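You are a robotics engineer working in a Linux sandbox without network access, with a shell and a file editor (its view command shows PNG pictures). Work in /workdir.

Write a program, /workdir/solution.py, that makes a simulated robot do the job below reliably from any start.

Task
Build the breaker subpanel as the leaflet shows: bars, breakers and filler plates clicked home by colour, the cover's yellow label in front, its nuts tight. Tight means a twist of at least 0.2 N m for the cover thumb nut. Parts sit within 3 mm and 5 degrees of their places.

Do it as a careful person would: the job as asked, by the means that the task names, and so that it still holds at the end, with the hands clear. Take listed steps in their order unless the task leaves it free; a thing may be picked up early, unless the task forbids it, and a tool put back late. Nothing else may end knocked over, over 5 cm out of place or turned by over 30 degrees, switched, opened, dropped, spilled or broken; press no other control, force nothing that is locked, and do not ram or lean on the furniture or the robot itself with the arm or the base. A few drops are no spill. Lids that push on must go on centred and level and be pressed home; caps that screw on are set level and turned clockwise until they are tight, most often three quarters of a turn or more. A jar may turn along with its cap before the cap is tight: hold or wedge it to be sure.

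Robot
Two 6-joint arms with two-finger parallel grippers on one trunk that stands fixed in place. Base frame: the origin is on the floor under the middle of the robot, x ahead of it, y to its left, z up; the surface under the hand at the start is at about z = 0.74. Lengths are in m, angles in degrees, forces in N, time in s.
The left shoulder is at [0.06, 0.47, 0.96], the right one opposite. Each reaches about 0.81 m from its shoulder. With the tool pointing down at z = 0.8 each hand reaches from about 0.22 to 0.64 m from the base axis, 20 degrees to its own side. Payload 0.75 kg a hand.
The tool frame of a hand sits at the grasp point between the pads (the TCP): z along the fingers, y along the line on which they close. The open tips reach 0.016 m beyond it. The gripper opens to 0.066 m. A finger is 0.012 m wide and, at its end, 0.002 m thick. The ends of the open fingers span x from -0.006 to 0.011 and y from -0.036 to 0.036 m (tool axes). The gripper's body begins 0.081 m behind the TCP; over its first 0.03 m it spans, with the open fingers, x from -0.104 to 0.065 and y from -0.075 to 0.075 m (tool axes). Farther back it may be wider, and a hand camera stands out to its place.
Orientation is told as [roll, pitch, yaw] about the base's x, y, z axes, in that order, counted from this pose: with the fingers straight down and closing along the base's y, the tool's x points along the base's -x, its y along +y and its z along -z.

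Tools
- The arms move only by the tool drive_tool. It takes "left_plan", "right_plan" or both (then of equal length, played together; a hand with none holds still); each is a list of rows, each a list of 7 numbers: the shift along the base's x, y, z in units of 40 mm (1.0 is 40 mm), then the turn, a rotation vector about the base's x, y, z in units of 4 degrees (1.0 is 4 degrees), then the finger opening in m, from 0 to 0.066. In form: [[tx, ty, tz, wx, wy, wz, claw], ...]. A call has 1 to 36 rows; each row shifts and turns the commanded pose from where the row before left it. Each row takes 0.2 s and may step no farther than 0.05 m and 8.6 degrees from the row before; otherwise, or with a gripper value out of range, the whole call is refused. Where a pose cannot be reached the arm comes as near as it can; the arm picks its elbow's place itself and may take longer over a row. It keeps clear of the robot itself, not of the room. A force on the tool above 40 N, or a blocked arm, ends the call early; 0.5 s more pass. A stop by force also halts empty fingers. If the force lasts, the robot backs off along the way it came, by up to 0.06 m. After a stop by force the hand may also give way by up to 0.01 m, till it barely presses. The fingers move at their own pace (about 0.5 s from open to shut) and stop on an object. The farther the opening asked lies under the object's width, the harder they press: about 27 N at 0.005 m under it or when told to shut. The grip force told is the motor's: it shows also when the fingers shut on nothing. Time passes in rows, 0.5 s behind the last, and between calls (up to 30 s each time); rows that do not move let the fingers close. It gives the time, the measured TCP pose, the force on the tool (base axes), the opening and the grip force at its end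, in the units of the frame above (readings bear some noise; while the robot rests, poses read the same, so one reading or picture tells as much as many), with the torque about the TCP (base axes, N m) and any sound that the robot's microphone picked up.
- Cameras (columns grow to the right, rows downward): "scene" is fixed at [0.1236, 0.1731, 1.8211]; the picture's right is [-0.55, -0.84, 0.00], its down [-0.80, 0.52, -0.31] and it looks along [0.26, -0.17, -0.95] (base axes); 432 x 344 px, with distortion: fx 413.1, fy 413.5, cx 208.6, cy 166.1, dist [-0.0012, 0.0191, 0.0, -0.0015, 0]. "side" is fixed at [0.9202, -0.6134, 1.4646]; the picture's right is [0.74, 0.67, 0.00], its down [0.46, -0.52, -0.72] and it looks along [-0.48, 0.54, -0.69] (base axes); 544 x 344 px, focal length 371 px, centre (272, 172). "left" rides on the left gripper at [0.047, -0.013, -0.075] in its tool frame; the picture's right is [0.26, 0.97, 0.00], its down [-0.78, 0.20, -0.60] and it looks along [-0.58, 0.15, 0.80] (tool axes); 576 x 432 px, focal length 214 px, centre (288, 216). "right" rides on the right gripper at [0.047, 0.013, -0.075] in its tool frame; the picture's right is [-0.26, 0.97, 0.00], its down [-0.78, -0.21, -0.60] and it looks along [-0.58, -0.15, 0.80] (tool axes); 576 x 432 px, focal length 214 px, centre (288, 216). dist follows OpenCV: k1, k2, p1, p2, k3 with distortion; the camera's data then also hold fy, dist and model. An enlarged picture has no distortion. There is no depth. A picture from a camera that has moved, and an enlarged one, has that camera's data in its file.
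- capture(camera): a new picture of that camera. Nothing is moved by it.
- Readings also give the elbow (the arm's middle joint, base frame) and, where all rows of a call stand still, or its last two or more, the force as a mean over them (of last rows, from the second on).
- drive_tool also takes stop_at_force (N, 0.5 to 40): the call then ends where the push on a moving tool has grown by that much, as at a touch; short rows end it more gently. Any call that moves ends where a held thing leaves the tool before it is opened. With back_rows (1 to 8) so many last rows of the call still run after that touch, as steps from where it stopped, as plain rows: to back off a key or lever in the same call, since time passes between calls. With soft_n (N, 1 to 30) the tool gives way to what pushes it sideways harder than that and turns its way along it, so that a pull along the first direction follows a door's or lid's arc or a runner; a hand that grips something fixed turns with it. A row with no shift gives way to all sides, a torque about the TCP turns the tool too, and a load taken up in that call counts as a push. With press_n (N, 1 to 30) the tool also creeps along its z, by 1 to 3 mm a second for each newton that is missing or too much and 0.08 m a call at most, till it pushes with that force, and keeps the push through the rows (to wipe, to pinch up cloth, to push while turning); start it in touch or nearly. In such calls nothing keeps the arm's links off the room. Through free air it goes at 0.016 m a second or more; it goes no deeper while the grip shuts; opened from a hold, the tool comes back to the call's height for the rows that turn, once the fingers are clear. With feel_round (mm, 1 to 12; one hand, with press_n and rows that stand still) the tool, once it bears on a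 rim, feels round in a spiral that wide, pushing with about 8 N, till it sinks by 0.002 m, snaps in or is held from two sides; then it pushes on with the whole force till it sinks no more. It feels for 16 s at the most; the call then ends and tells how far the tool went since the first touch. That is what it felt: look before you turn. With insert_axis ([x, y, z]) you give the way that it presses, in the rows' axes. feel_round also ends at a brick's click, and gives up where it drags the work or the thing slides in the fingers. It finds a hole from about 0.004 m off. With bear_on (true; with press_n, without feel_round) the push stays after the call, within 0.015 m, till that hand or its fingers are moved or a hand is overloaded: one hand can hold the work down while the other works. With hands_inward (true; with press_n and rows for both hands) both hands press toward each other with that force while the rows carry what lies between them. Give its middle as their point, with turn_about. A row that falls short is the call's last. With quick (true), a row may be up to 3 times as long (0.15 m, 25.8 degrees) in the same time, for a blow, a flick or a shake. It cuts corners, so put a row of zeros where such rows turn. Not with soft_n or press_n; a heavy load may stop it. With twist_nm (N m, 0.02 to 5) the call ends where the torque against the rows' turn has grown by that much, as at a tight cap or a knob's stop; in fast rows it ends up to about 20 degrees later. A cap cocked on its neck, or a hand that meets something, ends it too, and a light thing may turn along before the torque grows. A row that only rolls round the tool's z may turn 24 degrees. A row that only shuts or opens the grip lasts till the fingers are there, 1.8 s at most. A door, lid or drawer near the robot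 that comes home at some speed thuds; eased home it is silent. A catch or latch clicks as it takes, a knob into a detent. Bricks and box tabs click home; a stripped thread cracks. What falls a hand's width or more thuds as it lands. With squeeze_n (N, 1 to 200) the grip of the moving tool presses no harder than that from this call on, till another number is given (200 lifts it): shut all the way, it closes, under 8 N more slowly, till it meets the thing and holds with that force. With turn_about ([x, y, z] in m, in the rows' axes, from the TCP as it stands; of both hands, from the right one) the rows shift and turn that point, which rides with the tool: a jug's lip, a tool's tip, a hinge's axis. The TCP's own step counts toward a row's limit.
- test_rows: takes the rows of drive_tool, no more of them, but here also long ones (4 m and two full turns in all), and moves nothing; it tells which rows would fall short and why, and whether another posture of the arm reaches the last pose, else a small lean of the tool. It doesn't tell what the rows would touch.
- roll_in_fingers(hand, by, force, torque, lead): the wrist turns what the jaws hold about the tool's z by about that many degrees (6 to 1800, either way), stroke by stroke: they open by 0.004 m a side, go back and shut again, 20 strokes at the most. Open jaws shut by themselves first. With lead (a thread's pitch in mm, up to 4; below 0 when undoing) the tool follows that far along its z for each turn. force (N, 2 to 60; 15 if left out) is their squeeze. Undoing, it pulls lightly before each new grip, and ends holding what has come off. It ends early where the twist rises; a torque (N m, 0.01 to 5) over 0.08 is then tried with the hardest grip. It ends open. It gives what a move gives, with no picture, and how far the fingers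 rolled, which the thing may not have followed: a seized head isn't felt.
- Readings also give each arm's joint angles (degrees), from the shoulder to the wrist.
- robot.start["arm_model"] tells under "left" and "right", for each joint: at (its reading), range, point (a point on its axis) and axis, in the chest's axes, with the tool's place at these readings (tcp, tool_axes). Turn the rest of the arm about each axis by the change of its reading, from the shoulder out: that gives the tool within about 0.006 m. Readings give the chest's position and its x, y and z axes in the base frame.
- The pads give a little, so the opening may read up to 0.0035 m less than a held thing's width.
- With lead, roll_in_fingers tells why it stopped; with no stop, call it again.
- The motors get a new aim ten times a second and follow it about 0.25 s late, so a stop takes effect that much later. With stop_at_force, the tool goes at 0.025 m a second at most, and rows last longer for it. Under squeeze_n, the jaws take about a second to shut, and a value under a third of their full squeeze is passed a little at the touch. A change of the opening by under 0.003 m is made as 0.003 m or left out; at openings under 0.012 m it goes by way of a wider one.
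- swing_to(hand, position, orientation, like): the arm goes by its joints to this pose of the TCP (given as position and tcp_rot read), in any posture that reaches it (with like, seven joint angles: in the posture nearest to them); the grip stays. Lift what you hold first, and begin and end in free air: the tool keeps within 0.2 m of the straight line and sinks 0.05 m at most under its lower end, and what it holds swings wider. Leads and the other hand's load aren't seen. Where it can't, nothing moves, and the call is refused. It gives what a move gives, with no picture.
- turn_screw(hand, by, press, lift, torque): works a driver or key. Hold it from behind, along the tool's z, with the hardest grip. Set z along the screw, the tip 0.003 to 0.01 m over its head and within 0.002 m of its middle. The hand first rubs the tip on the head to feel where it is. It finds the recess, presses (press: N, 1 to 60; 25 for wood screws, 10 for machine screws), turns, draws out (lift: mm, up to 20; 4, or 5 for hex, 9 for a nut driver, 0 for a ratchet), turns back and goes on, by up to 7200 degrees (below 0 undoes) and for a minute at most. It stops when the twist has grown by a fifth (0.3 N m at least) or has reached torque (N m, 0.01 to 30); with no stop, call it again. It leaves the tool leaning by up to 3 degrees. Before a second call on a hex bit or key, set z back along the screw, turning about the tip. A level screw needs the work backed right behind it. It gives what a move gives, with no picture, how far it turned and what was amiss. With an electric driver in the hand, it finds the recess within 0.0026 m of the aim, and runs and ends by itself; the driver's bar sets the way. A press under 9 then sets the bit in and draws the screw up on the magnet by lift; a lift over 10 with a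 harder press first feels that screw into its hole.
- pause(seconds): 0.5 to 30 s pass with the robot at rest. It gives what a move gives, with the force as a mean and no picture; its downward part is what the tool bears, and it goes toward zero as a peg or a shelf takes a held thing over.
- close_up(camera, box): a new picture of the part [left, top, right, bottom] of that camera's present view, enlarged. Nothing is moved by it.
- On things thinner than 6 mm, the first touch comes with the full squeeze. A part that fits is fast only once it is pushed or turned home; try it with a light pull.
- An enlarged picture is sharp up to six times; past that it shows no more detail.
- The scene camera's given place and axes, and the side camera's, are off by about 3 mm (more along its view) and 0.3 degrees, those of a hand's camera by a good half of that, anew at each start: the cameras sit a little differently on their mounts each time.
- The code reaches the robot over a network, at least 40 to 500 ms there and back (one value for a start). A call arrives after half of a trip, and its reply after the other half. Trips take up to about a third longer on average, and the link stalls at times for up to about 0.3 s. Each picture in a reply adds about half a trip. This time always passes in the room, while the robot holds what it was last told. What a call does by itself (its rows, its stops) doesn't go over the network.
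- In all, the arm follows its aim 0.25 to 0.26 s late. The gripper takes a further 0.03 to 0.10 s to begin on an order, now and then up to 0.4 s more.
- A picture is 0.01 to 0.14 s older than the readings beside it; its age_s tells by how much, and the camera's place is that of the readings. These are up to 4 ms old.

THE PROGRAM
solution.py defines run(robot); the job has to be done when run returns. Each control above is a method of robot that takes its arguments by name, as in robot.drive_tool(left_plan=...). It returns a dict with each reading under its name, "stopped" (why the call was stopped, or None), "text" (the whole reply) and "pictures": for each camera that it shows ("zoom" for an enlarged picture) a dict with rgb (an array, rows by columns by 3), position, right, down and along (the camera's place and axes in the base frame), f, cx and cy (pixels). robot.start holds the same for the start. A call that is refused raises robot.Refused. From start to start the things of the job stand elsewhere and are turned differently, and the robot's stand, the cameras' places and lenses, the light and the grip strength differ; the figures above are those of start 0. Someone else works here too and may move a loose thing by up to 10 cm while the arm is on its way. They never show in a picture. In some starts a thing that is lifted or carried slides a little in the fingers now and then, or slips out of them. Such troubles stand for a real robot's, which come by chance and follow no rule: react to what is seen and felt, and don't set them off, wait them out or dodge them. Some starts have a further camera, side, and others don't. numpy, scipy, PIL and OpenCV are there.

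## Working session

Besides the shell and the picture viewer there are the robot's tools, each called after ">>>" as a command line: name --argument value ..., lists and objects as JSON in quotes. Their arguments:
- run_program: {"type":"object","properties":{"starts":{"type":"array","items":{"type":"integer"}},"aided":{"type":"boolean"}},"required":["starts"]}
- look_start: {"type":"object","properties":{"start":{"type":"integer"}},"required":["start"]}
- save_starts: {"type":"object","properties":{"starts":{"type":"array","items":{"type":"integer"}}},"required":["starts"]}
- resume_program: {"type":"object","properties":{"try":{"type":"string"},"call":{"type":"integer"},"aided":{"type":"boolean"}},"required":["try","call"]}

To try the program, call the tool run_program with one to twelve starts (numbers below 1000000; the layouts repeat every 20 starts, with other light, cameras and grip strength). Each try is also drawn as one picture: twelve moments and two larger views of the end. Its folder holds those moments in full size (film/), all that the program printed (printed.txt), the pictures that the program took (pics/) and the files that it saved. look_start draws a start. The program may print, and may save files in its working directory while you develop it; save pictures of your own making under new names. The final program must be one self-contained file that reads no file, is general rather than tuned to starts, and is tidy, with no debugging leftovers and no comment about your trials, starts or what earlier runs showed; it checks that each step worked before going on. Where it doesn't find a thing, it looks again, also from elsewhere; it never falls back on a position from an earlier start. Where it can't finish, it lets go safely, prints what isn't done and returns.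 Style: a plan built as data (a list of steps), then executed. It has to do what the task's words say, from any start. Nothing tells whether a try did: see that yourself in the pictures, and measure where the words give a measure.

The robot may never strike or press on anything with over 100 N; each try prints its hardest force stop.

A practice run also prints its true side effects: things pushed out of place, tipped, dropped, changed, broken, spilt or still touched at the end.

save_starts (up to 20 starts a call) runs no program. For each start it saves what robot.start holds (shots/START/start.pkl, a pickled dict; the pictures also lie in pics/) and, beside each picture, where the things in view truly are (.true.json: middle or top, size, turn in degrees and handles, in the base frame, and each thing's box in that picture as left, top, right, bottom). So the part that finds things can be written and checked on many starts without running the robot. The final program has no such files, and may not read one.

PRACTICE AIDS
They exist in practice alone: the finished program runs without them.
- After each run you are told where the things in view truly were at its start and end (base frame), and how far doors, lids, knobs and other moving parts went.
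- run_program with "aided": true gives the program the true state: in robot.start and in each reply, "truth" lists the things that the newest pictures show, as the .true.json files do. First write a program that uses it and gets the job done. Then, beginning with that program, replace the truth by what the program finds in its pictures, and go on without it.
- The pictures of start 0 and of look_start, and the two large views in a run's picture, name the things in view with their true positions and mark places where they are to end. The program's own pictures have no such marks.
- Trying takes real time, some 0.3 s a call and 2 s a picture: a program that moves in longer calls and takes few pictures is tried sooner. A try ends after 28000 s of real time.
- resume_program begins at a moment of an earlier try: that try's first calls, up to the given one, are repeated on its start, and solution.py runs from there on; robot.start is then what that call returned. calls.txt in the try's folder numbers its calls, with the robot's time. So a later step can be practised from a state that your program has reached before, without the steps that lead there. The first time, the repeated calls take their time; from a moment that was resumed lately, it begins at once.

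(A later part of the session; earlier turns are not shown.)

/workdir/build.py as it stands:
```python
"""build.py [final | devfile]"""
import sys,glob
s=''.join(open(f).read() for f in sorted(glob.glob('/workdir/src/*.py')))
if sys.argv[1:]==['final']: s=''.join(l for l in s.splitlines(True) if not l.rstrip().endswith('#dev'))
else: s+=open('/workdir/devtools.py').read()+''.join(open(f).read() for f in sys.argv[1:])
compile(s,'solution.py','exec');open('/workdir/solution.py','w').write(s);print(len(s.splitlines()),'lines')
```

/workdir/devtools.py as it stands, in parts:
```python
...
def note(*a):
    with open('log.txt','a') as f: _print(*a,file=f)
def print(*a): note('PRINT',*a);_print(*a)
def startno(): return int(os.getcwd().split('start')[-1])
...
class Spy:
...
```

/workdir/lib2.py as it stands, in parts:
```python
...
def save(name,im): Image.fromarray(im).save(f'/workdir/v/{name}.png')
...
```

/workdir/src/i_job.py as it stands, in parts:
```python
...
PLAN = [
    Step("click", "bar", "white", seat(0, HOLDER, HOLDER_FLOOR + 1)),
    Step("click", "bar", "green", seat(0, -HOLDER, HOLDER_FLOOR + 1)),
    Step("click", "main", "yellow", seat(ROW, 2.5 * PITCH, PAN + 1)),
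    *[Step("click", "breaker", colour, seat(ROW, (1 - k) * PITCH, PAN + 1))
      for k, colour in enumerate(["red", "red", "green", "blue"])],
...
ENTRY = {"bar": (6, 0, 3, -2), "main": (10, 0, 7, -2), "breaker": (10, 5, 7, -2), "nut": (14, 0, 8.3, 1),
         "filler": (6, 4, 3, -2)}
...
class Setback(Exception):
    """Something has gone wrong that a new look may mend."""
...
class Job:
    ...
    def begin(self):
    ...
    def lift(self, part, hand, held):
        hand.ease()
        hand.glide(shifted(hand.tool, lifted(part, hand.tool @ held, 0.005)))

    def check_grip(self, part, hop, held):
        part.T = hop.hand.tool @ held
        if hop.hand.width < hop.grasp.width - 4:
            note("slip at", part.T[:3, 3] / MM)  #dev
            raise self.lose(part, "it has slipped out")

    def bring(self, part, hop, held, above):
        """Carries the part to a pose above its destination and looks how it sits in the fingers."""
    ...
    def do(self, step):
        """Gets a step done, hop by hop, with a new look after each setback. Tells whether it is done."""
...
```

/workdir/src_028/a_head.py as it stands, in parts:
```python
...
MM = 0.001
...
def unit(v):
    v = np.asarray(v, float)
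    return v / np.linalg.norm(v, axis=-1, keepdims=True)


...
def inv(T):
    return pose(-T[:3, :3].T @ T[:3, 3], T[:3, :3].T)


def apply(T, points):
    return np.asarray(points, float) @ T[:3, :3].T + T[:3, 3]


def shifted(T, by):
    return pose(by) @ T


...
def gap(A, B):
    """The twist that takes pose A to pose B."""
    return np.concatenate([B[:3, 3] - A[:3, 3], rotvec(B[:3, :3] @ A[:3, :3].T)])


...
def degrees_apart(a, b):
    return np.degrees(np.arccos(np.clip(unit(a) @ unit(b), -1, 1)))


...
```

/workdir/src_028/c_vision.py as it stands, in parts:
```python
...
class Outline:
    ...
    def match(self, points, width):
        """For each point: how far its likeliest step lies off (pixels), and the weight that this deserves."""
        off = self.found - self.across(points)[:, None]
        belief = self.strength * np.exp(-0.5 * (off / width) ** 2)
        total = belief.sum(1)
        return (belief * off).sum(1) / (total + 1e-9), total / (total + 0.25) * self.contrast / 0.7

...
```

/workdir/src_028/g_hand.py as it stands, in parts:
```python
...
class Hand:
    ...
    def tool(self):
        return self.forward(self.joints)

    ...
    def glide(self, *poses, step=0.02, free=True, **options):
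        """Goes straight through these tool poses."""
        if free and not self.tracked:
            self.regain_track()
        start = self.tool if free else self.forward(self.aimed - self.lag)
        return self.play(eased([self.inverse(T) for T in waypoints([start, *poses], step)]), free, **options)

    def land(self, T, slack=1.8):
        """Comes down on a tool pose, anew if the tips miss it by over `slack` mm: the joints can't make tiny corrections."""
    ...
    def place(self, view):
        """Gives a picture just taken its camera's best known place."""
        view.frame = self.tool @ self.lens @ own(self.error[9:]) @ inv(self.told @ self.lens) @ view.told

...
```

```bash
cd /workdir; cat > dev8.py <<'E'
RNG=np.random.default_rng(startno())
class Enough(Exception): pass
COUNT=[0]
def trial_insert(self,part,hop,held,radii):
    hand,goal=hop.hand,hop.end
    entry,aside,entered,aim=np.array(ENTRY[part.kind])*MM
    w=(apply(hand.root,hand.chain.shoulder)-goal[:3,3])*[1,1,0];u=unit(w);t=np.cross(Z,u)
    above=shifted(goal,(0,0,entry+.018))
    while True:
        a=RNG.choice([.4,1.1,1.8,2.5]);b=RNG.choice([0,2.5]);step=RNG.choice([.005,.002])
        held=self.bring(part,hop,held,above)
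        tilt=degrees_apart((hand.tool@held)[:3,2],Z)
        hand.land(shifted(goal,Z*(entry+3*MM)+u*a*MM)@inv(held),(1.4,1.4,2.8))
        g=gap(goal,hand.tool@held)[:3]/MM
        hand.glide(shifted(goal,Z*aim+u*(a+b)*MM)@inv(held),step=step,free=False)
        h=gap(goal,hand.tool@held)[:3]/MM
        note('TRIAL',hand.side,'r %.3f a %.1f b %.1f step %.3f tilt %.1f'%(np.linalg.norm(w),a,b,step,tilt),np.array([-g@u,g@t,g[2]]),np.array([-h@u,h@t,h[2]]))
        self.check_grip(part,hop,held)
        ok=part.T[2,3]-goal[2,3]<entered
        COUNT[0]+=1
        if ok and COUNT[0]>=18: return held
        self.lift(part,hand,held)
        if not ok: raise Setback('it does not go in')
Job.insert=trial_insert
_stock=Job.take_stock
def lazy(self):
    if not self.parts or sum(p.kind=='nut' for p in self.parts)<4: _stock(self)
Job.take_stock=lazy
PATIENCE=25
def run(robot):
    job=Job(Spy(robot))
    try:
        job.begin()
        for step in [s for s in PLAN if s.action=='start'][2:] if PLAN[-3].place[0,3]>0 else [s for s in PLAN if s.action=='start'][:2]:
            COUNT[0]=0
            job.do(step)
    except Exception: print(traceback.format_exc())
E
grep -n "BOTH *=" src/*.py; python3 build.py dev8.py
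```

```text
src/e_models.py:9:BOTH = (-1, 1)
2082 lines
```

>>> run_program --starts '[0,3,1,19,15,5]'

```text
start 0: the program ran to its end; ended at 2947 s after 1893 calls; force stops 0; side effects: none; picture: runs/030_start0/film.png
truly, at the start (base frame, m): panel cover middle [0.485, -0.315, 0.773], turned -90.0 degrees; twenty amp breaker middle [0.448, 0.25, 0.786], turned -90.0 degrees; twenty amp breaker middle [0.56, 0.31, 0.786], turned -90.0 degrees; thirty amp breaker middle [0.336, 0.37, 0.786], turned -90.0 degrees; fifteen amp breaker middle [0.56, 0.19, 0.786], turned -90.0 degrees; fifteen amp breaker middle [0.56, 0.37, 0.786], turned -90.0 degrees; twenty amp breaker middle [0.345, 0.318, 0.764], turned 35.0 degrees; fifteen amp breaker middle [0.448, 0.31, 0.786], turned -90.0 degrees; thirty amp breaker middle [0.56, 0.25, 0.786], turned -90.0 degrees; twenty amp breaker middle [0.448, 0.37, 0.786], turned -90.0 degrees; fifteen amp breaker middle [0.448, 0.19, 0.786], turned -90.0 degrees; main breaker middle [0.328, 0.214, 0.778], turned 38.0 degrees; neutral bar middle [0.32, 0.105, 0.76], turned 0.0 degrees; ground bar middle [0.326, -0.021, 0.758], turned 27.0 degrees; cover thumb nut middle [0.317, -0.155, 0.759], turned -90.0 degrees; cover thumb nut middle [0.317, -0.213, 0.759], turned -90.0 degrees
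truly, at the end (base frame, m): panel cover middle [0.486, -0.315, 0.773], turned -90.0 degrees; twenty amp breaker middle [0.449, 0.25, 0.786], turned -90.0 degrees; twenty amp breaker middle [0.561, 0.31, 0.786], turned -90.0 degrees; thirty amp breaker middle [0.337, 0.37, 0.786], turned -90.0 degrees; fifteen amp breaker middle [0.561, 0.19, 0.786], turned -90.0 degrees; fifteen amp breaker middle [0.561, 0.37, 0.786], turned -90.0 degrees; twenty amp breaker middle [0.346, 0.318, 0.764], turned 31.0 degrees; fifteen amp breaker middle [0.449, 0.31, 0.786], turned -90.0 degrees; thirty amp breaker middle [0.561, 0.25, 0.786], turned -90.0 degrees; twenty amp breaker middle [0.449, 0.37, 0.786], turned -90.0 degrees; fifteen amp breaker middle [0.449, 0.19, 0.786], turned -90.0 degrees; main breaker middle [0.33, 0.214, 0.778], turned 34.0 degrees; neutral bar middle [0.321, 0.105, 0.76], turned 0.0 degrees; ground bar middle [0.327, -0.021, 0.758], turned 24.0 degrees; cover thumb nut middle [0.579, -0.13, 0.821], turned -76.0 degrees; cover thumb nut middle [0.582, 0.138, 0.821], turned 168.0 degrees
silver nut: it has slipped out
silver nut: it does not go in
silver nut: it does not go in
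silver nut: it does not go in
silver nut: it does not go in
silver nut: it does not go in
silver nut: it does not go in
silver nut: it does not go in
silver nut: it does not go in
silver nut: it does not go in
silver nut: it does not go in
silver nut: it does not go in
silver nut: it does not go in
silver nut: it does not go in
silver nut: it does not go in
silver nut: it does not go in
silver nut: it does not go in
silver nut: it does not go in
silver nut: it does not go in
silver nut: it does not go in
silver nut: it does not go in
silver nut: it does not go in
silver nut: it does not go in
silver nut: it does not go in
silver nut: it does not go in
silver nut: it does not go in
silver nut: it has slipped out
silver nut: it does not go in
silver nut: it does not go in
silver nut: it does not go in
silver nut: it does not go in
silver nut: it does not go in
silver nut: it does not go in
silver nut: it does not go in
silver nut: it does not go in
silver nut: it does not go in
silver nut: it does not go in
silver nut: it does not go in
silver nut: it does not go in
silver nut: the box is not where it was
silver nut: it does not go in
silver nut: it does not go in
silver nut: it does not go in
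silver nut: it does not go in
silver nut: it does not go in
silver nut: it does not go in
silver nut: the box is not where it was
silver nut: it does not go in
silver nut: it does not go in
silver nut: it does not go in
silver nut: it does not go in
silver nut: it does not go in
silver nut: the box is not where it was
silver nut: it does not go in
silver nut: the box is not where it was
silver nut: it does not go in

start 3: the program ran to its end; ended at 2943 s after 1579 calls; force stops 7, the hardest at 40 N; side effects: none; picture: runs/030_start3/film.png
truly, at the start (base frame, m): panel cover middle [0.535, -0.315, 0.773], turned -90.0 degrees; twenty amp breaker middle [0.498, 0.25, 0.786], turned -90.0 degrees; twenty amp breaker middle [0.61, 0.31, 0.786], turned -90.0 degrees; thirty amp breaker middle [0.386, 0.37, 0.786], turned -90.0 degrees; fifteen amp breaker middle [0.61, 0.19, 0.786], turned -90.0 degrees; fifteen amp breaker middle [0.61, 0.37, 0.786], turned -90.0 degrees; twenty amp breaker middle [0.386, 0.31, 0.786], turned -90.0 degrees; fifteen amp breaker middle [0.498, 0.31, 0.786], turned -90.0 degrees; thirty amp breaker middle [0.61, 0.25, 0.786], turned -90.0 degrees; twenty amp breaker middle [0.498, 0.37, 0.786], turned -90.0 degrees; fifteen amp breaker middle [0.498, 0.19, 0.786], turned -90.0 degrees; main breaker middle [0.386, 0.232, 0.786], turned -90.0 degrees; neutral bar middle [0.37, 0.105, 0.76], turned 0.0 degrees; ground bar middle [0.37, -0.04, 0.76], turned 0.0 degrees; cover thumb nut middle [0.367, -0.155, 0.759], turned -90.0 degrees; cover thumb nut middle [0.367, -0.213, 0.759], turned -90.0 degrees
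truly, at the end (base frame, m): panel cover middle [0.518, -0.32, 0.773], turned -91.0 degrees; twenty amp breaker middle [0.487, 0.245, 0.786], turned -91.0 degrees; twenty amp breaker middle [0.6, 0.303, 0.786], turned -91.0 degrees; thirty amp breaker middle [0.377, 0.366, 0.786], turned -91.0 degrees; fifteen amp breaker middle [0.598, 0.183, 0.786], turned -91.0 degrees; fifteen amp breaker middle [0.601, 0.363, 0.786], turned -91.0 degrees; twenty amp breaker middle [0.376, 0.306, 0.786], turned -91.0 degrees; fifteen amp breaker middle [0.488, 0.305, 0.786], turned -91.0 degrees; thirty amp breaker middle [0.599, 0.243, 0.786], turned -91.0 degrees; twenty amp breaker middle [0.489, 0.365, 0.786], turned -91.0 degrees; fifteen amp breaker middle [0.486, 0.185, 0.786], turned -91.0 degrees; main breaker middle [0.375, 0.228, 0.786], turned -91.0 degrees; neutral bar middle [0.357, 0.102, 0.76], turned -1.0 degrees; ground bar middle [0.355, -0.043, 0.76], turned -1.0 degrees; cover thumb nut middle [0.615, -0.136, 0.821], turned 44.0 degrees; cover thumb nut middle [0.615, 0.132, 0.829], turned 151.0 degrees
silver nut: it does not go in
silver nut: it has slipped out
silver nut: it has slipped out
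silver nut: it has slipped out
silver nut: it has slipped out
silver nut: it is not as it seemed
silver nut: it is not as it seemed
silver nut: it does not stand as it was put
silver nut: it is not as it seemed
silver nut: it does not go in
silver nut: it does not go in
silver nut: it does not go in
silver nut: it does not go in
silver nut: it does not go in
silver nut: it does not go in
silver nut: it does not go in
silver nut: it does not go in
silver nut: it does not go in
silver nut: it does not go in
silver nut: it does not go in
silver nut: it does not go in
silver nut: it does not go in
silver nut: the box is not where it was
silver nut: it does not go in
silver nut: it does not go in
silver nut: the box is not where it was

start 1: the program ran to its end; ended at 853 s after 586 calls; force stops 2, the hardest at 40 N; side effects: none; picture: runs/030_start1/film.png
truly, at the start (base frame, m): panel cover middle [0.585, -0.315, 0.773], turned -90.0 degrees; twenty amp breaker middle [0.548, 0.25, 0.786], turned -90.0 degrees; twenty amp breaker middle [0.66, 0.31, 0.786], turned -90.0 degrees; thirty amp breaker middle [0.436, 0.37, 0.786], turned -90.0 degrees; fifteen amp breaker middle [0.66, 0.19, 0.786], turned -90.0 degrees; fifteen amp breaker middle [0.66, 0.37, 0.786], turned -90.0 degrees; twenty amp breaker middle [0.429, 0.308, 0.764], turned 19.0 degrees; fifteen amp breaker middle [0.548, 0.31, 0.786], turned -90.0 degrees; thirty amp breaker middle [0.66, 0.25, 0.786], turned -90.0 degrees; twenty amp breaker middle [0.548, 0.37, 0.786], turned -90.0 degrees; fifteen amp breaker middle [0.548, 0.19, 0.786], turned -90.0 degrees; main breaker middle [0.436, 0.232, 0.786], turned -90.0 degrees; neutral bar middle [0.437, 0.1, 0.758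], turned 27.0 degrees; ground bar middle [0.42, -0.04, 0.76], turned 0.0 degrees; cover thumb nut middle [0.417, -0.155, 0.759], turned -90.0 degrees; cover thumb nut middle [0.417, -0.213, 0.759], turned -90.0 degrees
truly, at the end (base frame, m): panel cover middle [0.576, -0.314, 0.773], turned -90.0 degrees; twenty amp breaker middle [0.538, 0.25, 0.786], turned -90.0 degrees; twenty amp breaker middle [0.65, 0.31, 0.786], turned -90.0 degrees; thirty amp breaker middle [0.426, 0.37, 0.786], turned -90.0 degrees; fifteen amp breaker middle [0.65, 0.19, 0.786], turned -90.0 degrees; fifteen amp breaker middle [0.65, 0.37, 0.786], turned -90.0 degrees; twenty amp breaker middle [0.419, 0.308, 0.764], turned 17.0 degrees; fifteen amp breaker middle [0.538, 0.31, 0.786], turned -90.0 degrees; thirty amp breaker middle [0.65, 0.25, 0.786], turned -90.0 degrees; twenty amp breaker middle [0.538, 0.37, 0.786], turned -90.0 degrees; fifteen amp breaker middle [0.538, 0.19, 0.786], turned -90.0 degrees; main breaker middle [0.426, 0.232, 0.786], turned -90.0 degrees; neutral bar middle [0.427, 0.1, 0.758], turned 24.0 degrees; ground bar middle [0.41, -0.04, 0.76], turned 0.0 degrees; cover thumb nut middle [0.671, -0.127, 0.821], turned 168.0 degrees; cover thumb nut middle [0.666, 0.141, 0.821], turned -60.0 degrees
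silver nut: it does not go in
silver nut: it does not go in
silver nut: it does not go in
silver nut: it does not go in
silver nut: it does not go in
silver nut: it does not go in
silver nut: it does not go in
silver nut: it does not go in

start 19: the program ran to its end; ended at 3949 s after 2587 calls; force stops 0; side effects: none; picture: runs/030_start19/film.png
truly, at the start (base frame, m): panel cover middle [0.585, -0.315, 0.773], turned -90.0 degrees; twenty amp breaker middle [0.548, 0.25, 0.786], turned -90.0 degrees; twenty amp breaker middle [0.66, 0.31, 0.786], turned -90.0 degrees; thirty amp breaker middle [0.436, 0.37, 0.786], turned -90.0 degrees; fifteen amp breaker middle [0.66, 0.19, 0.786], turned -90.0 degrees; fifteen amp breaker middle [0.66, 0.37, 0.786], turned -90.0 degrees; twenty amp breaker middle [0.436, 0.31, 0.786], turned -90.0 degrees; fifteen amp breaker middle [0.548, 0.31, 0.786], turned -90.0 degrees; thirty amp breaker middle [0.66, 0.25, 0.786], turned -90.0 degrees; twenty amp breaker middle [0.548, 0.37, 0.786], turned -90.0 degrees; fifteen amp breaker middle [0.527, 0.204, 0.764], turned 98.0 degrees; main breaker middle [0.413, 0.215, 0.778], turned 25.0 degrees; neutral bar middle [0.403, 0.11, 0.758], turned 40.0 degrees; ground bar middle [0.42, -0.04, 0.76], turned 0.0 degrees; cover thumb nut middle [0.4, -0.138, 0.759], turned -129.0 degrees; cover thumb nut middle [0.417, -0.213, 0.759], turned -90.0 degrees
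truly, at the end (base frame, m): panel cover middle [0.583, -0.312, 0.773], turned -89.0 degrees; twenty amp breaker middle [0.541, 0.252, 0.786], turned -90.0 degrees; twenty amp breaker middle [0.652, 0.313, 0.786], turned -89.0 degrees; thirty amp breaker middle [0.427, 0.371, 0.786], turned -89.0 degrees; fifteen amp breaker middle [0.653, 0.193, 0.786], turned -89.0 degrees; fifteen amp breaker middle [0.652, 0.373, 0.786], turned -89.0 degrees; twenty amp breaker middle [0.428, 0.311, 0.786], turned -89.0 degrees; fifteen amp breaker middle [0.54, 0.312, 0.786], turned -89.0 degrees; thirty amp breaker middle [0.653, 0.253, 0.786], turned -89.0 degrees; twenty amp breaker middle [0.539, 0.372, 0.786], turned -89.0 degrees; fifteen amp breaker middle [0.52, 0.206, 0.764], turned 34.0 degrees; main breaker middle [0.406, 0.216, 0.778], turned 22.0 degrees; neutral bar middle [0.397, 0.111, 0.758], turned 33.0 degrees; ground bar middle [0.415, -0.039, 0.76], turned 1.0 degrees; cover thumb nut middle [0.677, -0.125, 0.821], turned -45.0 degrees; cover thumb nut middle [0.438, 0.124, 0.759], turned 63.0 degrees
silver nut: it does not go in
silver nut: it has slipped out
silver nut: it is not as it seemed
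silver nut: it is not as it seemed
silver nut: it does not go in
silver nut: it does not go in
silver nut: it does not go in
silver nut: it does not go in
silver nut: it does not go in
silver nut: it does not go in
silver nut: it does not go in
silver nut: it does not go in
silver nut: it does not go in
silver nut: it does not go in
silver nut: it does not go in
silver nut: it does not go in
silver nut: it does not go in
silver nut: it does not go in
silver nut: it does not go in
silver nut: it does not go in
silver nut: it does not go in
silver nut: it does not go in
silver nut: it does not go in
silver nut: it does not go in
silver nut: it does not go in
silver nut: it does not go in
silver nut: it does not go in
silver nut: it does not go in
silver nut: it does not go in
silver nut: it does not go in
silver nut: it does not go in
silver nut: it has slipped out
silver nut: it does not go in
silver nut: it does not go in
silver nut: it does not go in
silver nut: it does not go in
silver nut: it does not go in
silver nut: it does not go in
silver nut: it does not go in
silver nut: it does not go in
silver nut: it does not go in
silver nut: it does not go in
silver nut: it does not go in
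silver nut: it does not go in
silver nut: it does not go in
silver nut: it does not go in
silver nut: it does not go in
silver nut: it does not go in
silver nut: it does not go in
silver nut: it does not go in
silver nut: it does not go in
silver nut: it does not go in
silver nut: it does not go in
silver nut: it does not go in

start 15: the program ran to its end; ended at 2941 s after 1817 calls; force stops 1, the hardest at 40 N; side effects: none; picture: runs/030_start15/film.png
truly, at the start (base frame, m): panel cover middle [0.535, -0.215, 0.773], turned -90.0 degrees; twenty amp breaker middle [0.498, 0.35, 0.786], turned -90.0 degrees; twenty amp breaker middle [0.61, 0.41, 0.786], turned -90.0 degrees; thirty amp breaker middle [0.386, 0.47, 0.786], turned -90.0 degrees; fifteen amp breaker middle [0.61, 0.29, 0.786], turned -90.0 degrees; fifteen amp breaker middle [0.61, 0.47, 0.786], turned -90.0 degrees; twenty amp breaker middle [0.386, 0.41, 0.786], turned -90.0 degrees; fifteen amp breaker middle [0.498, 0.41, 0.786], turned -90.0 degrees; thirty amp breaker middle [0.61, 0.35, 0.786], turned -90.0 degrees; twenty amp breaker middle [0.498, 0.47, 0.786], turned -90.0 degrees; fifteen amp breaker middle [0.498, 0.29, 0.786], turned -90.0 degrees; main breaker middle [0.386, 0.332, 0.786], turned -90.0 degrees; neutral bar middle [0.354, 0.242, 0.758], turned -170.0 degrees; ground bar middle [0.37, 0.06, 0.76], turned 0.0 degrees; cover thumb nut middle [0.367, -0.055, 0.759], turned -90.0 degrees; cover thumb nut middle [0.367, -0.113, 0.759], turned -90.0 degrees
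truly, at the end (base frame, m): panel cover middle [0.536, -0.215, 0.773], turned -90.0 degrees; twenty amp breaker middle [0.499, 0.35, 0.786], turned -90.0 degrees; twenty amp breaker middle [0.611, 0.41, 0.786], turned -90.0 degrees; thirty amp breaker middle [0.387, 0.47, 0.786], turned -90.0 degrees; fifteen amp breaker middle [0.611, 0.29, 0.786], turned -90.0 degrees; fifteen amp breaker middle [0.611, 0.47, 0.786], turned -90.0 degrees; twenty amp breaker middle [0.387, 0.41, 0.786], turned -90.0 degrees; fifteen amp breaker middle [0.499, 0.41, 0.786], turned -90.0 degrees; thirty amp breaker middle [0.611, 0.35, 0.786], turned -90.0 degrees; twenty amp breaker middle [0.499, 0.47, 0.786], turned -90.0 degrees; fifteen amp breaker middle [0.499, 0.29, 0.786], turned -90.0 degrees; main breaker middle [0.387, 0.332, 0.786], turned -90.0 degrees; neutral bar middle [0.355, 0.242, 0.758], turned -169.0 degrees; ground bar middle [0.371, 0.06, 0.76], turned 0.0 degrees; cover thumb nut middle [0.628, -0.03, 0.821], turned 51.0 degrees; cover thumb nut middle [0.632, 0.238, 0.821], turned -48.0 degrees
silver nut: it does not go in
silver nut: it has slipped out
silver nut: it is not as it seemed
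silver nut: it is not as it seemed
silver nut: it does not go in
silver nut: it does not go in
silver nut: it does not go in
silver nut: it does not go in
silver nut: it does not go in
silver nut: the box is not where it was
silver nut: it does not go in
silver nut: it does not go in
silver nut: it does not go in
silver nut: it does not go in
silver nut: it does not go in
silver nut: it does not go in
silver nut: it does not go in
silver nut: it does not go in
silver nut: the box is not where it was
silver nut: it does not go in
silver nut: it does not go in
silver nut: the box is not where it was
silver nut: it does not go in
silver nut: it does not go in
silver nut: it does not go in
silver nut: it does not go in
silver nut: it does not go in
silver nut: the box is not where it was
silver nut: it does not go in
silver nut: it does not go in
silver nut: it has slipped out
silver nut: it does not go in
silver nut: it does not go in
silver nut: it does not go in
silver nut: it does not go in
silver nut: it does not go in
silver nut: it does not go in
silver nut: it does not go in
silver nut: it does not go in
silver nut: it does not go in
silver nut: it does not go in
silver nut: it does not go in
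silver nut: it does not go in
silver nut: it does not go in
silver nut: it does not go in
silver nut: it does not go in
silver nut: it does not go in
silver nut: it does not go in
silver nut: it does not go in
silver nut: it does not go in
silver nut: it does not go in
silver nut: it does not go in
silver nut: it does not go in
silver nut: it does not go in
silver nut: it does not go in
silver nut: it does not go in

start 5: the program ran to its end; ended at 1694 s after 1018 calls; force stops 3, the hardest at 40 N; side effects: none; picture: runs/030_start5/film.png
truly, at the start (base frame, m): panel cover middle [0.535, -0.365, 0.773], turned -90.0 degrees; twenty amp breaker middle [0.498, 0.2, 0.786], turned -90.0 degrees; twenty amp breaker middle [0.61, 0.26, 0.786], turned -90.0 degrees; thirty amp breaker middle [0.368, 0.329, 0.764], turned 78.0 degrees; fifteen amp breaker middle [0.61, 0.14, 0.786], turned -90.0 degrees; fifteen amp breaker middle [0.61, 0.32, 0.786], turned -90.0 degrees; twenty amp breaker middle [0.386, 0.26, 0.786], turned -90.0 degrees; fifteen amp breaker middle [0.498, 0.26, 0.786], turned -90.0 degrees; thirty amp breaker middle [0.61, 0.2, 0.786], turned -90.0 degrees; twenty amp breaker middle [0.498, 0.32, 0.786], turned -90.0 degrees; fifteen amp breaker middle [0.498, 0.14, 0.786], turned -90.0 degrees; main breaker middle [0.37, 0.191, 0.778], turned 38.0 degrees; neutral bar middle [0.354, 0.054, 0.758], turned 145.0 degrees; ground bar middle [0.385, -0.081, 0.758], turned 29.0 degrees; cover thumb nut middle [0.367, -0.205, 0.759], turned -90.0 degrees; cover thumb nut middle [0.367, -0.263, 0.759], turned -90.0 degrees
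truly, at the end (base frame, m): panel cover middle [0.52, -0.363, 0.773], turned -90.0 degrees; twenty amp breaker middle [0.479, 0.201, 0.786], turned -90.0 degrees; twenty amp breaker middle [0.591, 0.262, 0.786], turned -90.0 degrees; thirty amp breaker middle [0.349, 0.329, 0.764], turned 72.0 degrees; fifteen amp breaker middle [0.591, 0.142, 0.786], turned -90.0 degrees; fifteen amp breaker middle [0.591, 0.322, 0.786], turned -90.0 degrees; twenty amp breaker middle [0.367, 0.261, 0.786], turned -90.0 degrees; fifteen amp breaker middle [0.479, 0.261, 0.786], turned -90.0 degrees; thirty amp breaker middle [0.591, 0.202, 0.786], turned -90.0 degrees; twenty amp breaker middle [0.479, 0.321, 0.786], turned -90.0 degrees; fifteen amp breaker middle [0.479, 0.141, 0.786], turned -90.0 degrees; main breaker middle [0.351, 0.191, 0.778], turned 34.0 degrees; neutral bar middle [0.336, 0.054, 0.758], turned 142.0 degrees; ground bar middle [0.368, -0.08, 0.758], turned 25.0 degrees; cover thumb nut middle [0.615, -0.175, 0.821], turned 122.0 degrees; cover thumb nut middle [0.608, 0.093, 0.821], turned 16.0 degrees
silver nut: it has slipped out
silver nut: it does not go in
silver nut: it does not go in
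silver nut: it does not go in
silver nut: it does not go in
silver nut: it has slipped out
silver nut: it does not go in
silver nut: it does not go in
silver nut: it has slipped out
silver nut: it does not go in
silver nut: it does not go in
silver nut: it does not go in
silver nut: it does not go in
silver nut: it does not go in
silver nut: it does not go in
silver nut: it has slipped out
silver nut: it has slipped out
```

```bash
cd /workdir; cat > t55.py <<'E'
import glob,re,numpy as np,collections,sys
np.set_printoptions(precision=1,suppress=True,floatmode='fixed',linewidth=200)
D=[]
for f in sorted(glob.glob('runs/%s/log.txt'%sys.argv[1])):
    first=True
    for l in open(f):
        if l.startswith('gripped'): first=True
        m=re.match(r'TRIAL (\w+) r (\S+) a (\S+) b (\S+) step (\S+) tilt (\S+) \[(.*?)\] \[(.*?)\]',l)
        if m:
            g,h=[np.array(m[i].split(),float) for i in (7,8)]
            D.append(dict(f=f.split('/')[1],side=m[1],r=float(m[2]),a=float(m[3]),b=float(m[4]),step=float(m[5]),tilt=float(m[6]),g=g,h=h,miss=h[2]>8.3,first=first));first=False
print(len(D),sum(d['miss'] for d in D))
def tab(*keys,sel=lambda d:True):
    G=collections.defaultdict(list)
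    for d in D:
        if sel(d): G[tuple(d[k] for k in keys)].append(d)
    for k in sorted(G):
        M=[d for d in G[k] if d['miss']]
        print(keys,k,'n',len(G[k]),'miss %.2f'%(len(M)/len(G[k])),'missed low',np.mean([d['h'] for d in M],0) if M else '',np.std([d['h'] for d in M],0) if M else '')
if __name__=='__main__':
    tab('first');tab('a');tab('b');tab('step');tab('a','b');tab('f','side','r' )if 0 else tab('f','side')
    tab('a','step')
E
python3 t55.py '030*'
```

```text
307 191
('first',) (False,) n 104 miss 0.14 missed low [ 1.0 -0.1 12.3] [1.7 1.0 2.1]
('first',) (True,) n 203 miss 0.87 missed low [ 2.5  0.2 18.2] [1.6 0.7 1.8]
('a',) (0.4,) n 63 miss 0.62 missed low [ 3.2  0.2 17.1] [1.8 0.6 3.0]
('a',) (1.1,) n 80 miss 0.62 missed low [ 2.9  0.2 17.6] [1.5 0.9 2.4]
('a',) (1.8,) n 80 miss 0.64 missed low [ 2.1  0.1 17.8] [1.3 0.8 2.2]
('a',) (2.5,) n 84 miss 0.61 missed low [ 1.5  0.1 18.2] [1.3 0.7 2.0]
('b',) (0.0,) n 146 miss 0.56 missed low [ 3.5  0.2 17.8] [1.4 0.7 2.0]
('b',) (2.5,) n 161 miss 0.68 missed low [ 1.5  0.1 17.7] [1.2 0.8 2.7]
('step',) (0.002,) n 153 miss 0.63 missed low [ 2.6  0.1 17.7] [1.6 0.7 2.4]
('step',) (0.005,) n 154 miss 0.62 missed low [ 2.2  0.2 17.8] [1.7 0.8 2.4]
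('a', 'b') (0.4, 0.0) n 31 miss 0.58 missed low [ 4.3  0.2 16.7] [1.7 0.7 3.1]
('a', 'b') (0.4, 2.5) n 32 miss 0.66 missed low [ 2.3  0.2 17.4] [1.4 0.6 2.9]
('a', 'b') (1.1, 0.0) n 41 miss 0.61 missed low [ 4.0  0.1 17.8] [1.0 0.7 1.7]
('a', 'b') (1.1, 2.5) n 39 miss 0.64 missed low [ 1.8  0.3 17.4] [1.1 0.9 2.9]
('a', 'b') (1.8, 0.0) n 32 miss 0.56 missed low [ 3.4  0.3 18.0] [0.9 0.5 1.7]
('a', 'b') (1.8, 2.5) n 48 miss 0.69 missed low [ 1.4  0.1 17.8] [0.9 0.9 2.3]
('a', 'b') (2.5, 0.0) n 42 miss 0.50 missed low [ 2.5  0.3 18.4] [1.1 0.6 0.5]
('a', 'b') (2.5, 2.5) n 42 miss 0.71 missed low [ 0.8 -0.0 18.0] [0.9 0.6 2.6]
('f', 'side') ('030_start0', 'left') n 31 miss 0.81 missed low [ 2.7  0.1 18.0] [1.3 0.5 0.6]
('f', 'side') ('030_start0', 'right') n 39 miss 0.64 missed low [ 2.9  0.2 18.2] [1.4 0.7 0.7]
('f', 'side') ('030_start1', 'left') n 18 miss 0.28 missed low [ 1.3 -0.4 12.5] [2.1 1.1 2.5]
('f', 'side') ('030_start1', 'right') n 18 miss 0.11 missed low [ 0.6 -0.6 11.7] [0.0 0.7 0.6]
('f', 'side') ('030_start15', 'left') n 32 miss 0.78 missed low [ 2.9 -0.1 17.5] [1.4 0.6 0.6]
('f', 'side') ('030_start15', 'right') n 26 miss 0.92 missed low [ 2.3  0.7 18.8] [1.8 0.7 2.2]
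('f', 'side') ('030_start19', 'left') n 37 miss 0.68 missed low [ 1.8 -0.2 17.7] [1.6 0.6 2.6]
('f', 'side') ('030_start19', 'right') n 31 miss 0.84 missed low [ 2.0  0.5 18.6] [1.4 0.6 2.0]
('f', 'side') ('030_start3', 'left') n 17 miss 0.94 missed low [ 2.9  0.2 18.8] [1.9 1.1 2.2]
('f', 'side') ('030_start3', 'right') n 20 miss 0.20 missed low [ 1.8  0.2 12.2] [1.0 0.7 1.7]
('f', 'side') ('030_start5', 'left') n 18 miss 0.06 missed low [ 1.8 -0.2 10.9] [0.0 0.0 0.0]
('f', 'side') ('030_start5', 'right') n 20 miss 0.65 missed low [ 2.0  0.3 17.0] [1.7 0.7 3.1]
('a', 'step') (0.4, 0.002) n 33 miss 0.61 missed low [ 3.1  0.2 16.7] [1.8 0.4 3.3]
('a', 'step') (0.4, 0.005) n 30 miss 0.63 missed low [ 3.3  0.2 17.5] [1.9 0.8 2.6]
('a', 'step') (1.1, 0.002) n 39 miss 0.62 missed low [ 3.3 -0.0 17.5] [1.3 0.7 2.2]
('a', 'step') (1.1, 0.005) n 41 miss 0.63 missed low [ 2.6  0.4 17.8] [1.6 0.9 2.6]
('a', 'step') (1.8, 0.002) n 46 miss 0.70 missed low [ 2.2  0.1 18.2] [1.3 0.9 1.7]
('a', 'step') (1.8, 0.005) n 34 miss 0.56 missed low [ 1.9  0.2 17.2] [1.3 0.7 2.6]
('a', 'step') (2.5, 0.002) n 35 miss 0.57 missed low [ 1.8  0.1 18.0] [1.5 0.7 2.2]
('a', 'step') (2.5, 0.005) n 49 miss 0.63 missed low [ 1.2  0.1 18.3] [1.1 0.6 2.0]
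```

```bash
cd /workdir; cat > t56.py <<'E'
import sys
sys.argv=['','030*']
exec(open('t55.py').read().rsplit("if __name__",1)[0])
D=[d for d in D if d['h'][2]<15.5]
print(len(D),sum(d['miss'] for d in D))
tab('first');tab('a');tab('b');tab('step');tab('a','b');tab('a','step')
for d in D:
    if d['miss']: print(d['f'],d['side'],d['r'],d['a'],d['b'],d['step'],d['tilt'],d['first'],d['g'],d['h'])
print()
import cv2
from PIL import Image
im=np.full((500,600,3),255,np.uint8)
for k in range(-5,3): cv2.line(im,(400+k*80,0),(400+k*80,500),(220,)*3,1+(k==0));cv2.line(im,(0,250+k*80),(600,250+k*80),(220,)*3,1+(k==0))
for d in D: cv2.circle(im,(int(400+80*d['g'][0]),int(250-80*d['g'][1])),5,(220,0,0) if d['miss'] else (0,160,0),-1 if d['b']==0 else 1)
Image.fromarray(im).save('v/m.png')
E
python3 t56.py; grep -n -E "PRINT|TRIAL|stock|HOP|slip" runs/030_start0/log.txt | sed -n 1,50p | cut -c1-200
```

```text
307 191
137 21
('first',) (False,) n 102 miss 0.13 missed low [ 0.6 -0.2 11.7] [1.3 1.0 1.6]
('first',) (True,) n 35 miss 0.23 missed low [ 0.3  0.2 11.2] [1.6 0.5 2.5]
('a',) (0.4,) n 33 miss 0.27 missed low [ 0.9  0.1 11.9] [1.0 0.5 1.3]
('a',) (1.1,) n 35 miss 0.14 missed low [ 0.4  0.1 11.2] [1.4 1.0 2.1]
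('a',) (1.8,) n 34 miss 0.15 missed low [ 0.8 -0.5 12.2] [1.5 1.1 2.4]
('a',) (2.5,) n 35 miss 0.06 missed low [-1.7  0.2  8.8] [0.3 0.1 0.2]
('b',) (0.0,) n 72 miss 0.11 missed low [ 1.8  0.0 12.4] [1.0 0.3 1.7]
('b',) (2.5,) n 65 miss 0.20 missed low [-0.2 -0.1 11.0] [1.1 1.0 2.0]
('step',) (0.002,) n 68 miss 0.16 missed low [ 0.4 -0.4 11.6] [1.2 0.8 1.7]
('step',) (0.005,) n 69 miss 0.14 missed low [ 0.6  0.4 11.4] [1.6 0.6 2.3]
('a', 'b') (0.4, 0.0) n 17 miss 0.24 missed low [ 1.5 -0.2 11.3] [1.1 0.2 1.2]
('a', 'b') (0.4, 2.5) n 16 miss 0.31 missed low [ 0.5  0.4 12.4] [0.8 0.5 1.1]
('a', 'b') (1.1, 0.0) n 18 miss 0.11 missed low [ 1.6  0.1 13.1] [1.0 0.1 1.5]
('a', 'b') (1.1, 2.5) n 17 miss 0.18 missed low [-0.5  0.1  9.8] [0.8 1.2 1.1]
('a', 'b') (1.8, 0.0) n 16 miss 0.12 missed low [ 2.5  0.3 13.9] [0.1 0.2 1.5]
('a', 'b') (1.8, 2.5) n 18 miss 0.17 missed low [-0.3 -1.1 11.1] [0.9 1.1 2.2]
('a', 'b') (2.5, 0.0) n 21 miss 0.00 missed low  
('a', 'b') (2.5, 2.5) n 14 miss 0.14 missed low [-1.7  0.2  8.8] [0.3 0.1 0.2]
('a', 'step') (0.4, 0.002) n 18 miss 0.28 missed low [ 0.6 -0.1 11.3] [0.9 0.2 1.2]
('a', 'step') (0.4, 0.005) n 15 miss 0.27 missed low [ 1.4  0.4 12.7] [1.0 0.6 1.0]
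('a', 'step') (1.1, 0.002) n 18 miss 0.17 missed low [ 1.3 -0.3 12.5] [0.9 0.7 1.5]
('a', 'step') (1.1, 0.005) n 17 miss 0.12 missed low [-1.0  0.8  9.2] [0.5 0.9 0.8]
('a', 'step') (1.8, 0.002) n 16 miss 0.12 missed low [ 0.0 -1.6 12.3] [0.9 1.0 1.8]
('a', 'step') (1.8, 0.005) n 18 miss 0.17 missed low [ 1.3  0.2 12.1] [1.6 0.2 2.7]
('a', 'step') (2.5, 0.002) n 16 miss 0.06 missed low [-2.0  0.2  9.0] [0.0 0.0 0.0]
('a', 'step') (2.5, 0.005) n 19 miss 0.05 missed low [-1.4  0.1  8.5] [0.0 0.0 0.0]
030_start1 right 0.707 1.1 2.5 0.002 0.3 False [-1.1 -1.0 18.3] [ 0.5 -1.3 11.1]
030_start1 right 0.703 0.4 0.0 0.005 0.6 False [ 0.3 -0.6 18.4] [ 0.6  0.1 12.3]
030_start1 left 0.703 1.8 2.5 0.002 1.9 False [-1.4 -0.2 17.4] [ 1.0 -2.6 14.1]
030_start1 left 0.699 1.1 0.0 0.002 1.4 True [-1.4 -0.2 17.8] [ 0.7 -0.0 11.7]
030_start1 left 0.697 1.8 2.5 0.005 1.0 True [-2.3 -0.9 17.3] [-0.9  0.0  8.7]
030_start1 left 0.696 0.4 2.5 0.002 0.6 False [-1.0  0.3 19.1] [ 0.3  0.3 12.0]
030_start15 right 0.723 2.5 2.5 0.002 0.5 True [-2.5  0.4 17.0] [-2.0  0.2  9.0]
030_start15 left 0.618 1.8 0.0 0.005 0.3 True [-1.6  0.9 19.1] [ 2.5  0.5 15.3]
030_start19 right 0.711 1.1 0.0 0.002 0.6 False [-1.5  0.2 19.1] [ 2.6  0.3 14.6]
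030_start19 right 0.71 1.1 2.5 0.005 1.8 False [ 3.5  2.8 41.4] [-0.5  1.7 10.0]
030_start19 left 0.708 2.5 2.5 0.005 0.7 False [-1.9 -0.4 17.0] [-1.4  0.1  8.5]
030_start19 left 0.706 0.4 2.5 0.002 0.6 False [-0.7  0.2 19.2] [ 1.3 -0.1 11.1]
030_start19 left 0.704 0.4 2.5 0.002 1.6 False [-1.0 -0.3 18.8] [-0.8  0.0 13.0]
030_start3 right 0.668 0.4 0.0 0.005 0.4 False [ 0.0 -0.6 16.6] [ 3.1 -0.2 12.5]
030_start3 right 0.662 1.8 0.0 0.005 1.2 True [-3.7 -0.6 18.4] [ 2.4  0.1 12.4]
030_start3 right 0.659 0.4 2.5 0.005 2.0 True [ 1.4  0.5 40.6] [ 1.2  1.4 14.3]
030_start3 right 0.658 0.4 0.0 0.002 1.8 True [-3.6 -2.9 18.4] [ 0.4 -0.4  9.5]
030_start3 left 0.651 1.8 2.5 0.002 1.1 False [-3.5  1.0 13.0] [-0.9 -0.6 10.6]
030_start5 right 0.639 0.4 2.5 0.005 1.6 False [-1.2  0.0 19.9] [ 0.6  0.4 11.7]
030_start5 right 0.638 1.1 2.5 0.005 1.6 True [-2.5 -1.2 13.5] [-1.5 -0.2  8.4]
030_start5 left 0.681 0.4 0.0 0.002 0.7 False [-0.6 -0.3 16.3] [ 1.8 -0.2 10.9]

2:stock: searched [('bar', 'white'), ('bar', 'green'), ('main', 'yellow')] found [('steel cover', 'U', array([  -5.1, -319.5,   21.3])), ('silver nut', 'U', array([-173.1, -217.7,    7.0])), ('blue br
3:[stock 0 t 6]
5:HOP silver nut U cost 11 right w 25.4 lean 20 20 [-173.0 -159.8    0.0] [  89.0 -134.0   56.0] t 12.7
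23:TRIAL right r 0.618 a 2.5 b 2.5 step 0.002 tilt 0.2 [-2.1  0.2 17.4] [-0.9  0.5  7.9]
28:TRIAL right r 0.618 a 1.1 b 0.0 step 0.005 tilt 0.4 [-1.4  0.9 16.8] [-0.5  0.3  4.7]
33:TRIAL right r 0.618 a 0.4 b 0.0 step 0.005 tilt 0.2 [ 0.6 -0.5 18.2] [0.5 0.3 4.8]
38:TRIAL right r 0.618 a 2.5 b 2.5 step 0.002 tilt 0.3 [-2.7 -0.6 17.0] [-0.6  0.6  7.3]
44:TRIAL right r 0.618 a 1.8 b 2.5 step 0.002 tilt 0.3 [-1.6  0.3 18.0] [-1.2  0.4  4.1]
49:TRIAL right r 0.618 a 1.8 b 2.5 step 0.002 tilt 0.3 [-1.3 -0.6 18.4] [-0.6  0.2  5.3]
54:TRIAL right r 0.618 a 1.8 b 2.5 step 0.005 tilt 0.0 [-1.5 -0.2 18.2] [-0.7  0.1  6.5]
59:TRIAL right r 0.618 a 2.5 b 2.5 step 0.005 tilt 0.6 [-2.4  0.5 18.3] [-0.9  0.5  7.9]
64:TRIAL right r 0.618 a 1.1 b 2.5 step 0.002 tilt 0.6 [-0.7  0.3 18.3] [-0.8  0.3  4.8]
69:TRIAL right r 0.618 a 0.4 b 2.5 step 0.002 tilt 0.3 [-0.3 -0.0 17.5] [-0.3  0.1  5.3]
74:TRIAL right r 0.618 a 2.5 b 0.0 step 0.005 tilt 0.1 [-1.6 -0.1 18.6] [-0.0  0.4  5.1]
79:TRIAL right r 0.618 a 2.5 b 0.0 step 0.002 tilt 0.2 [-2.3  0.2 17.5] [-0.0  0.3  5.1]
85:TRIAL right r 0.618 a 0.4 b 0.0 step 0.005 tilt 0.3 [-0.1 -0.4 16.5] [-0.0  0.3  4.9]
90:TRIAL right r 0.618 a 1.1 b 0.0 step 0.005 tilt 0.6 [-0.5 -0.3 18.5] [-0.6 -0.1  6.3]
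92:slip at [  88.3 -133.4   95.9]
93:PRINT silver nut: it has slipped out
96:stock: searched [('nut', 'silver')] found [('silver nut', 'T', array([ 116.8, -153.3,   10.1]))] have 20
97:[stock 1 t 6]
99:HOP silver nut U cost 13 right w 25.4 lean 30 30 [-175.1 -216.6   -0.0] [  89.0 -134.0   56.0] t 260.7
109:TRIAL right r 0.615 a 1.8 b 2.5 step 0.002 tilt 0.2 [-1.8 -1.0 18.9] [ 2.1 -0.8 18.3]
117:PRINT silver nut: it does not go in
119:HOP silver nut U cost 13 right w 25.4 lean 20 20 [-144.4  -79.7    0.3] [  89.0 -134.0   56.0] t 317.7
129:TRIAL right r 0.619 a 1.1 b 2.5 step 0.002 tilt 0.5 [-0.8 -0.1 19.3] [ 2.3 -0.0 17.1]
137:PRINT silver nut: it does not go in
139:HOP silver nut U cost 14 right w 25.4 lean 35 35 [-147.0 -121.3    0.1] [  89.0 -134.0   56.0] t 358.8
150:TRIAL right r 0.619 a 1.1 b 0.0 step 0.002 tilt 0.5 [-0.5 -0.1 19.4] [ 4.5 -0.0 18.2]
158:PRINT silver nut: it does not go in
160:HOP silver nut U cost 16 right w 25.4 lean 30 30 [-144.6  -78.2    0.3] [  89.0 -134.0   56.0] t 406.1
173:TRIAL right r 0.619 a 2.5 b 2.5 step 0.005 tilt 0.7 [-2.9 -0.8 19.4] [ 1.9 -0.4 18.7]
181:PRINT silver nut: it does not go in
183:HOP silver nut U cost 16 right w 25.4 lean 40 40 [-144.8  -80.2    0.2] [  89.0 -134.0   56.0] t 452.3
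194:TRIAL right r 0.619 a 1.8 b 2.5 step 0.002 tilt 1.0 [-1.4 -0.1 19.6] [ 2.9 -0.2 17.8]
202:PRINT silver nut: it does not go in
204:HOP silver nut U cost 16 right w 25.4 lean 20 20 [-146.1  -77.7   -0.3] [  89.0 -134.0   56.0] t 503.6
214:TRIAL right r 0.619 a 2.5 b 2.5 step 0.002 tilt 0.2 [-1.7  0.2 18.9] [ 0.4  0.4 17.0]
222:PRINT silver nut: it does not go in
224:HOP silver nut U cost 17 right w 25.4 lean 10 10 [-175.5 -274.5    0.0] [  89.0 -134.0   56.0] t 547.0
239:TRIAL right r 0.619 a 1.1 b 2.5 step 0.005 tilt 0.2 [-0.8 -0.5 19.1] [ 1.0 -0.6 19.0]
247:PRINT silver nut: it does not go in
249:HOP silver nut U cost 17 right w 25.4 lean 35 35 [-146.1 -120.8   -0.0] [  89.0 -134.0   56.0] t 595.1
260:TRIAL right r 0.619 a 1.8 b 2.5 step 0.002 tilt 0.5 [-1.5 -0.0 19.5] [ 2.9  0.3 18.8]
268:PRINT silver nut: it does not go in
270:HOP silver nut U cost 19 right w 25.4 lean 45 45 [-145.5  -78.5    0.0] [  89.0 -134.0   56.0] t 642.3
280:TRIAL right r 0.619 a 1.8 b 0.0 step 0.005 tilt 1.0 [-1.3  0.4 19.4] [ 3.0  0.5 17.0]
288:PRINT silver nut: it does not go in
290:HOP silver nut U cost 19 right w 25.4 lean 30 30 [-145.9  -78.2    0.0] [  89.0 -134.0   56.0] t 682.8
302:TRIAL right r 0.620 a 1.1 b 0.0 step 0.002 tilt 0.4 [-0.4 -0.0 18.7] [ 4.7  0.3 18.3]
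```

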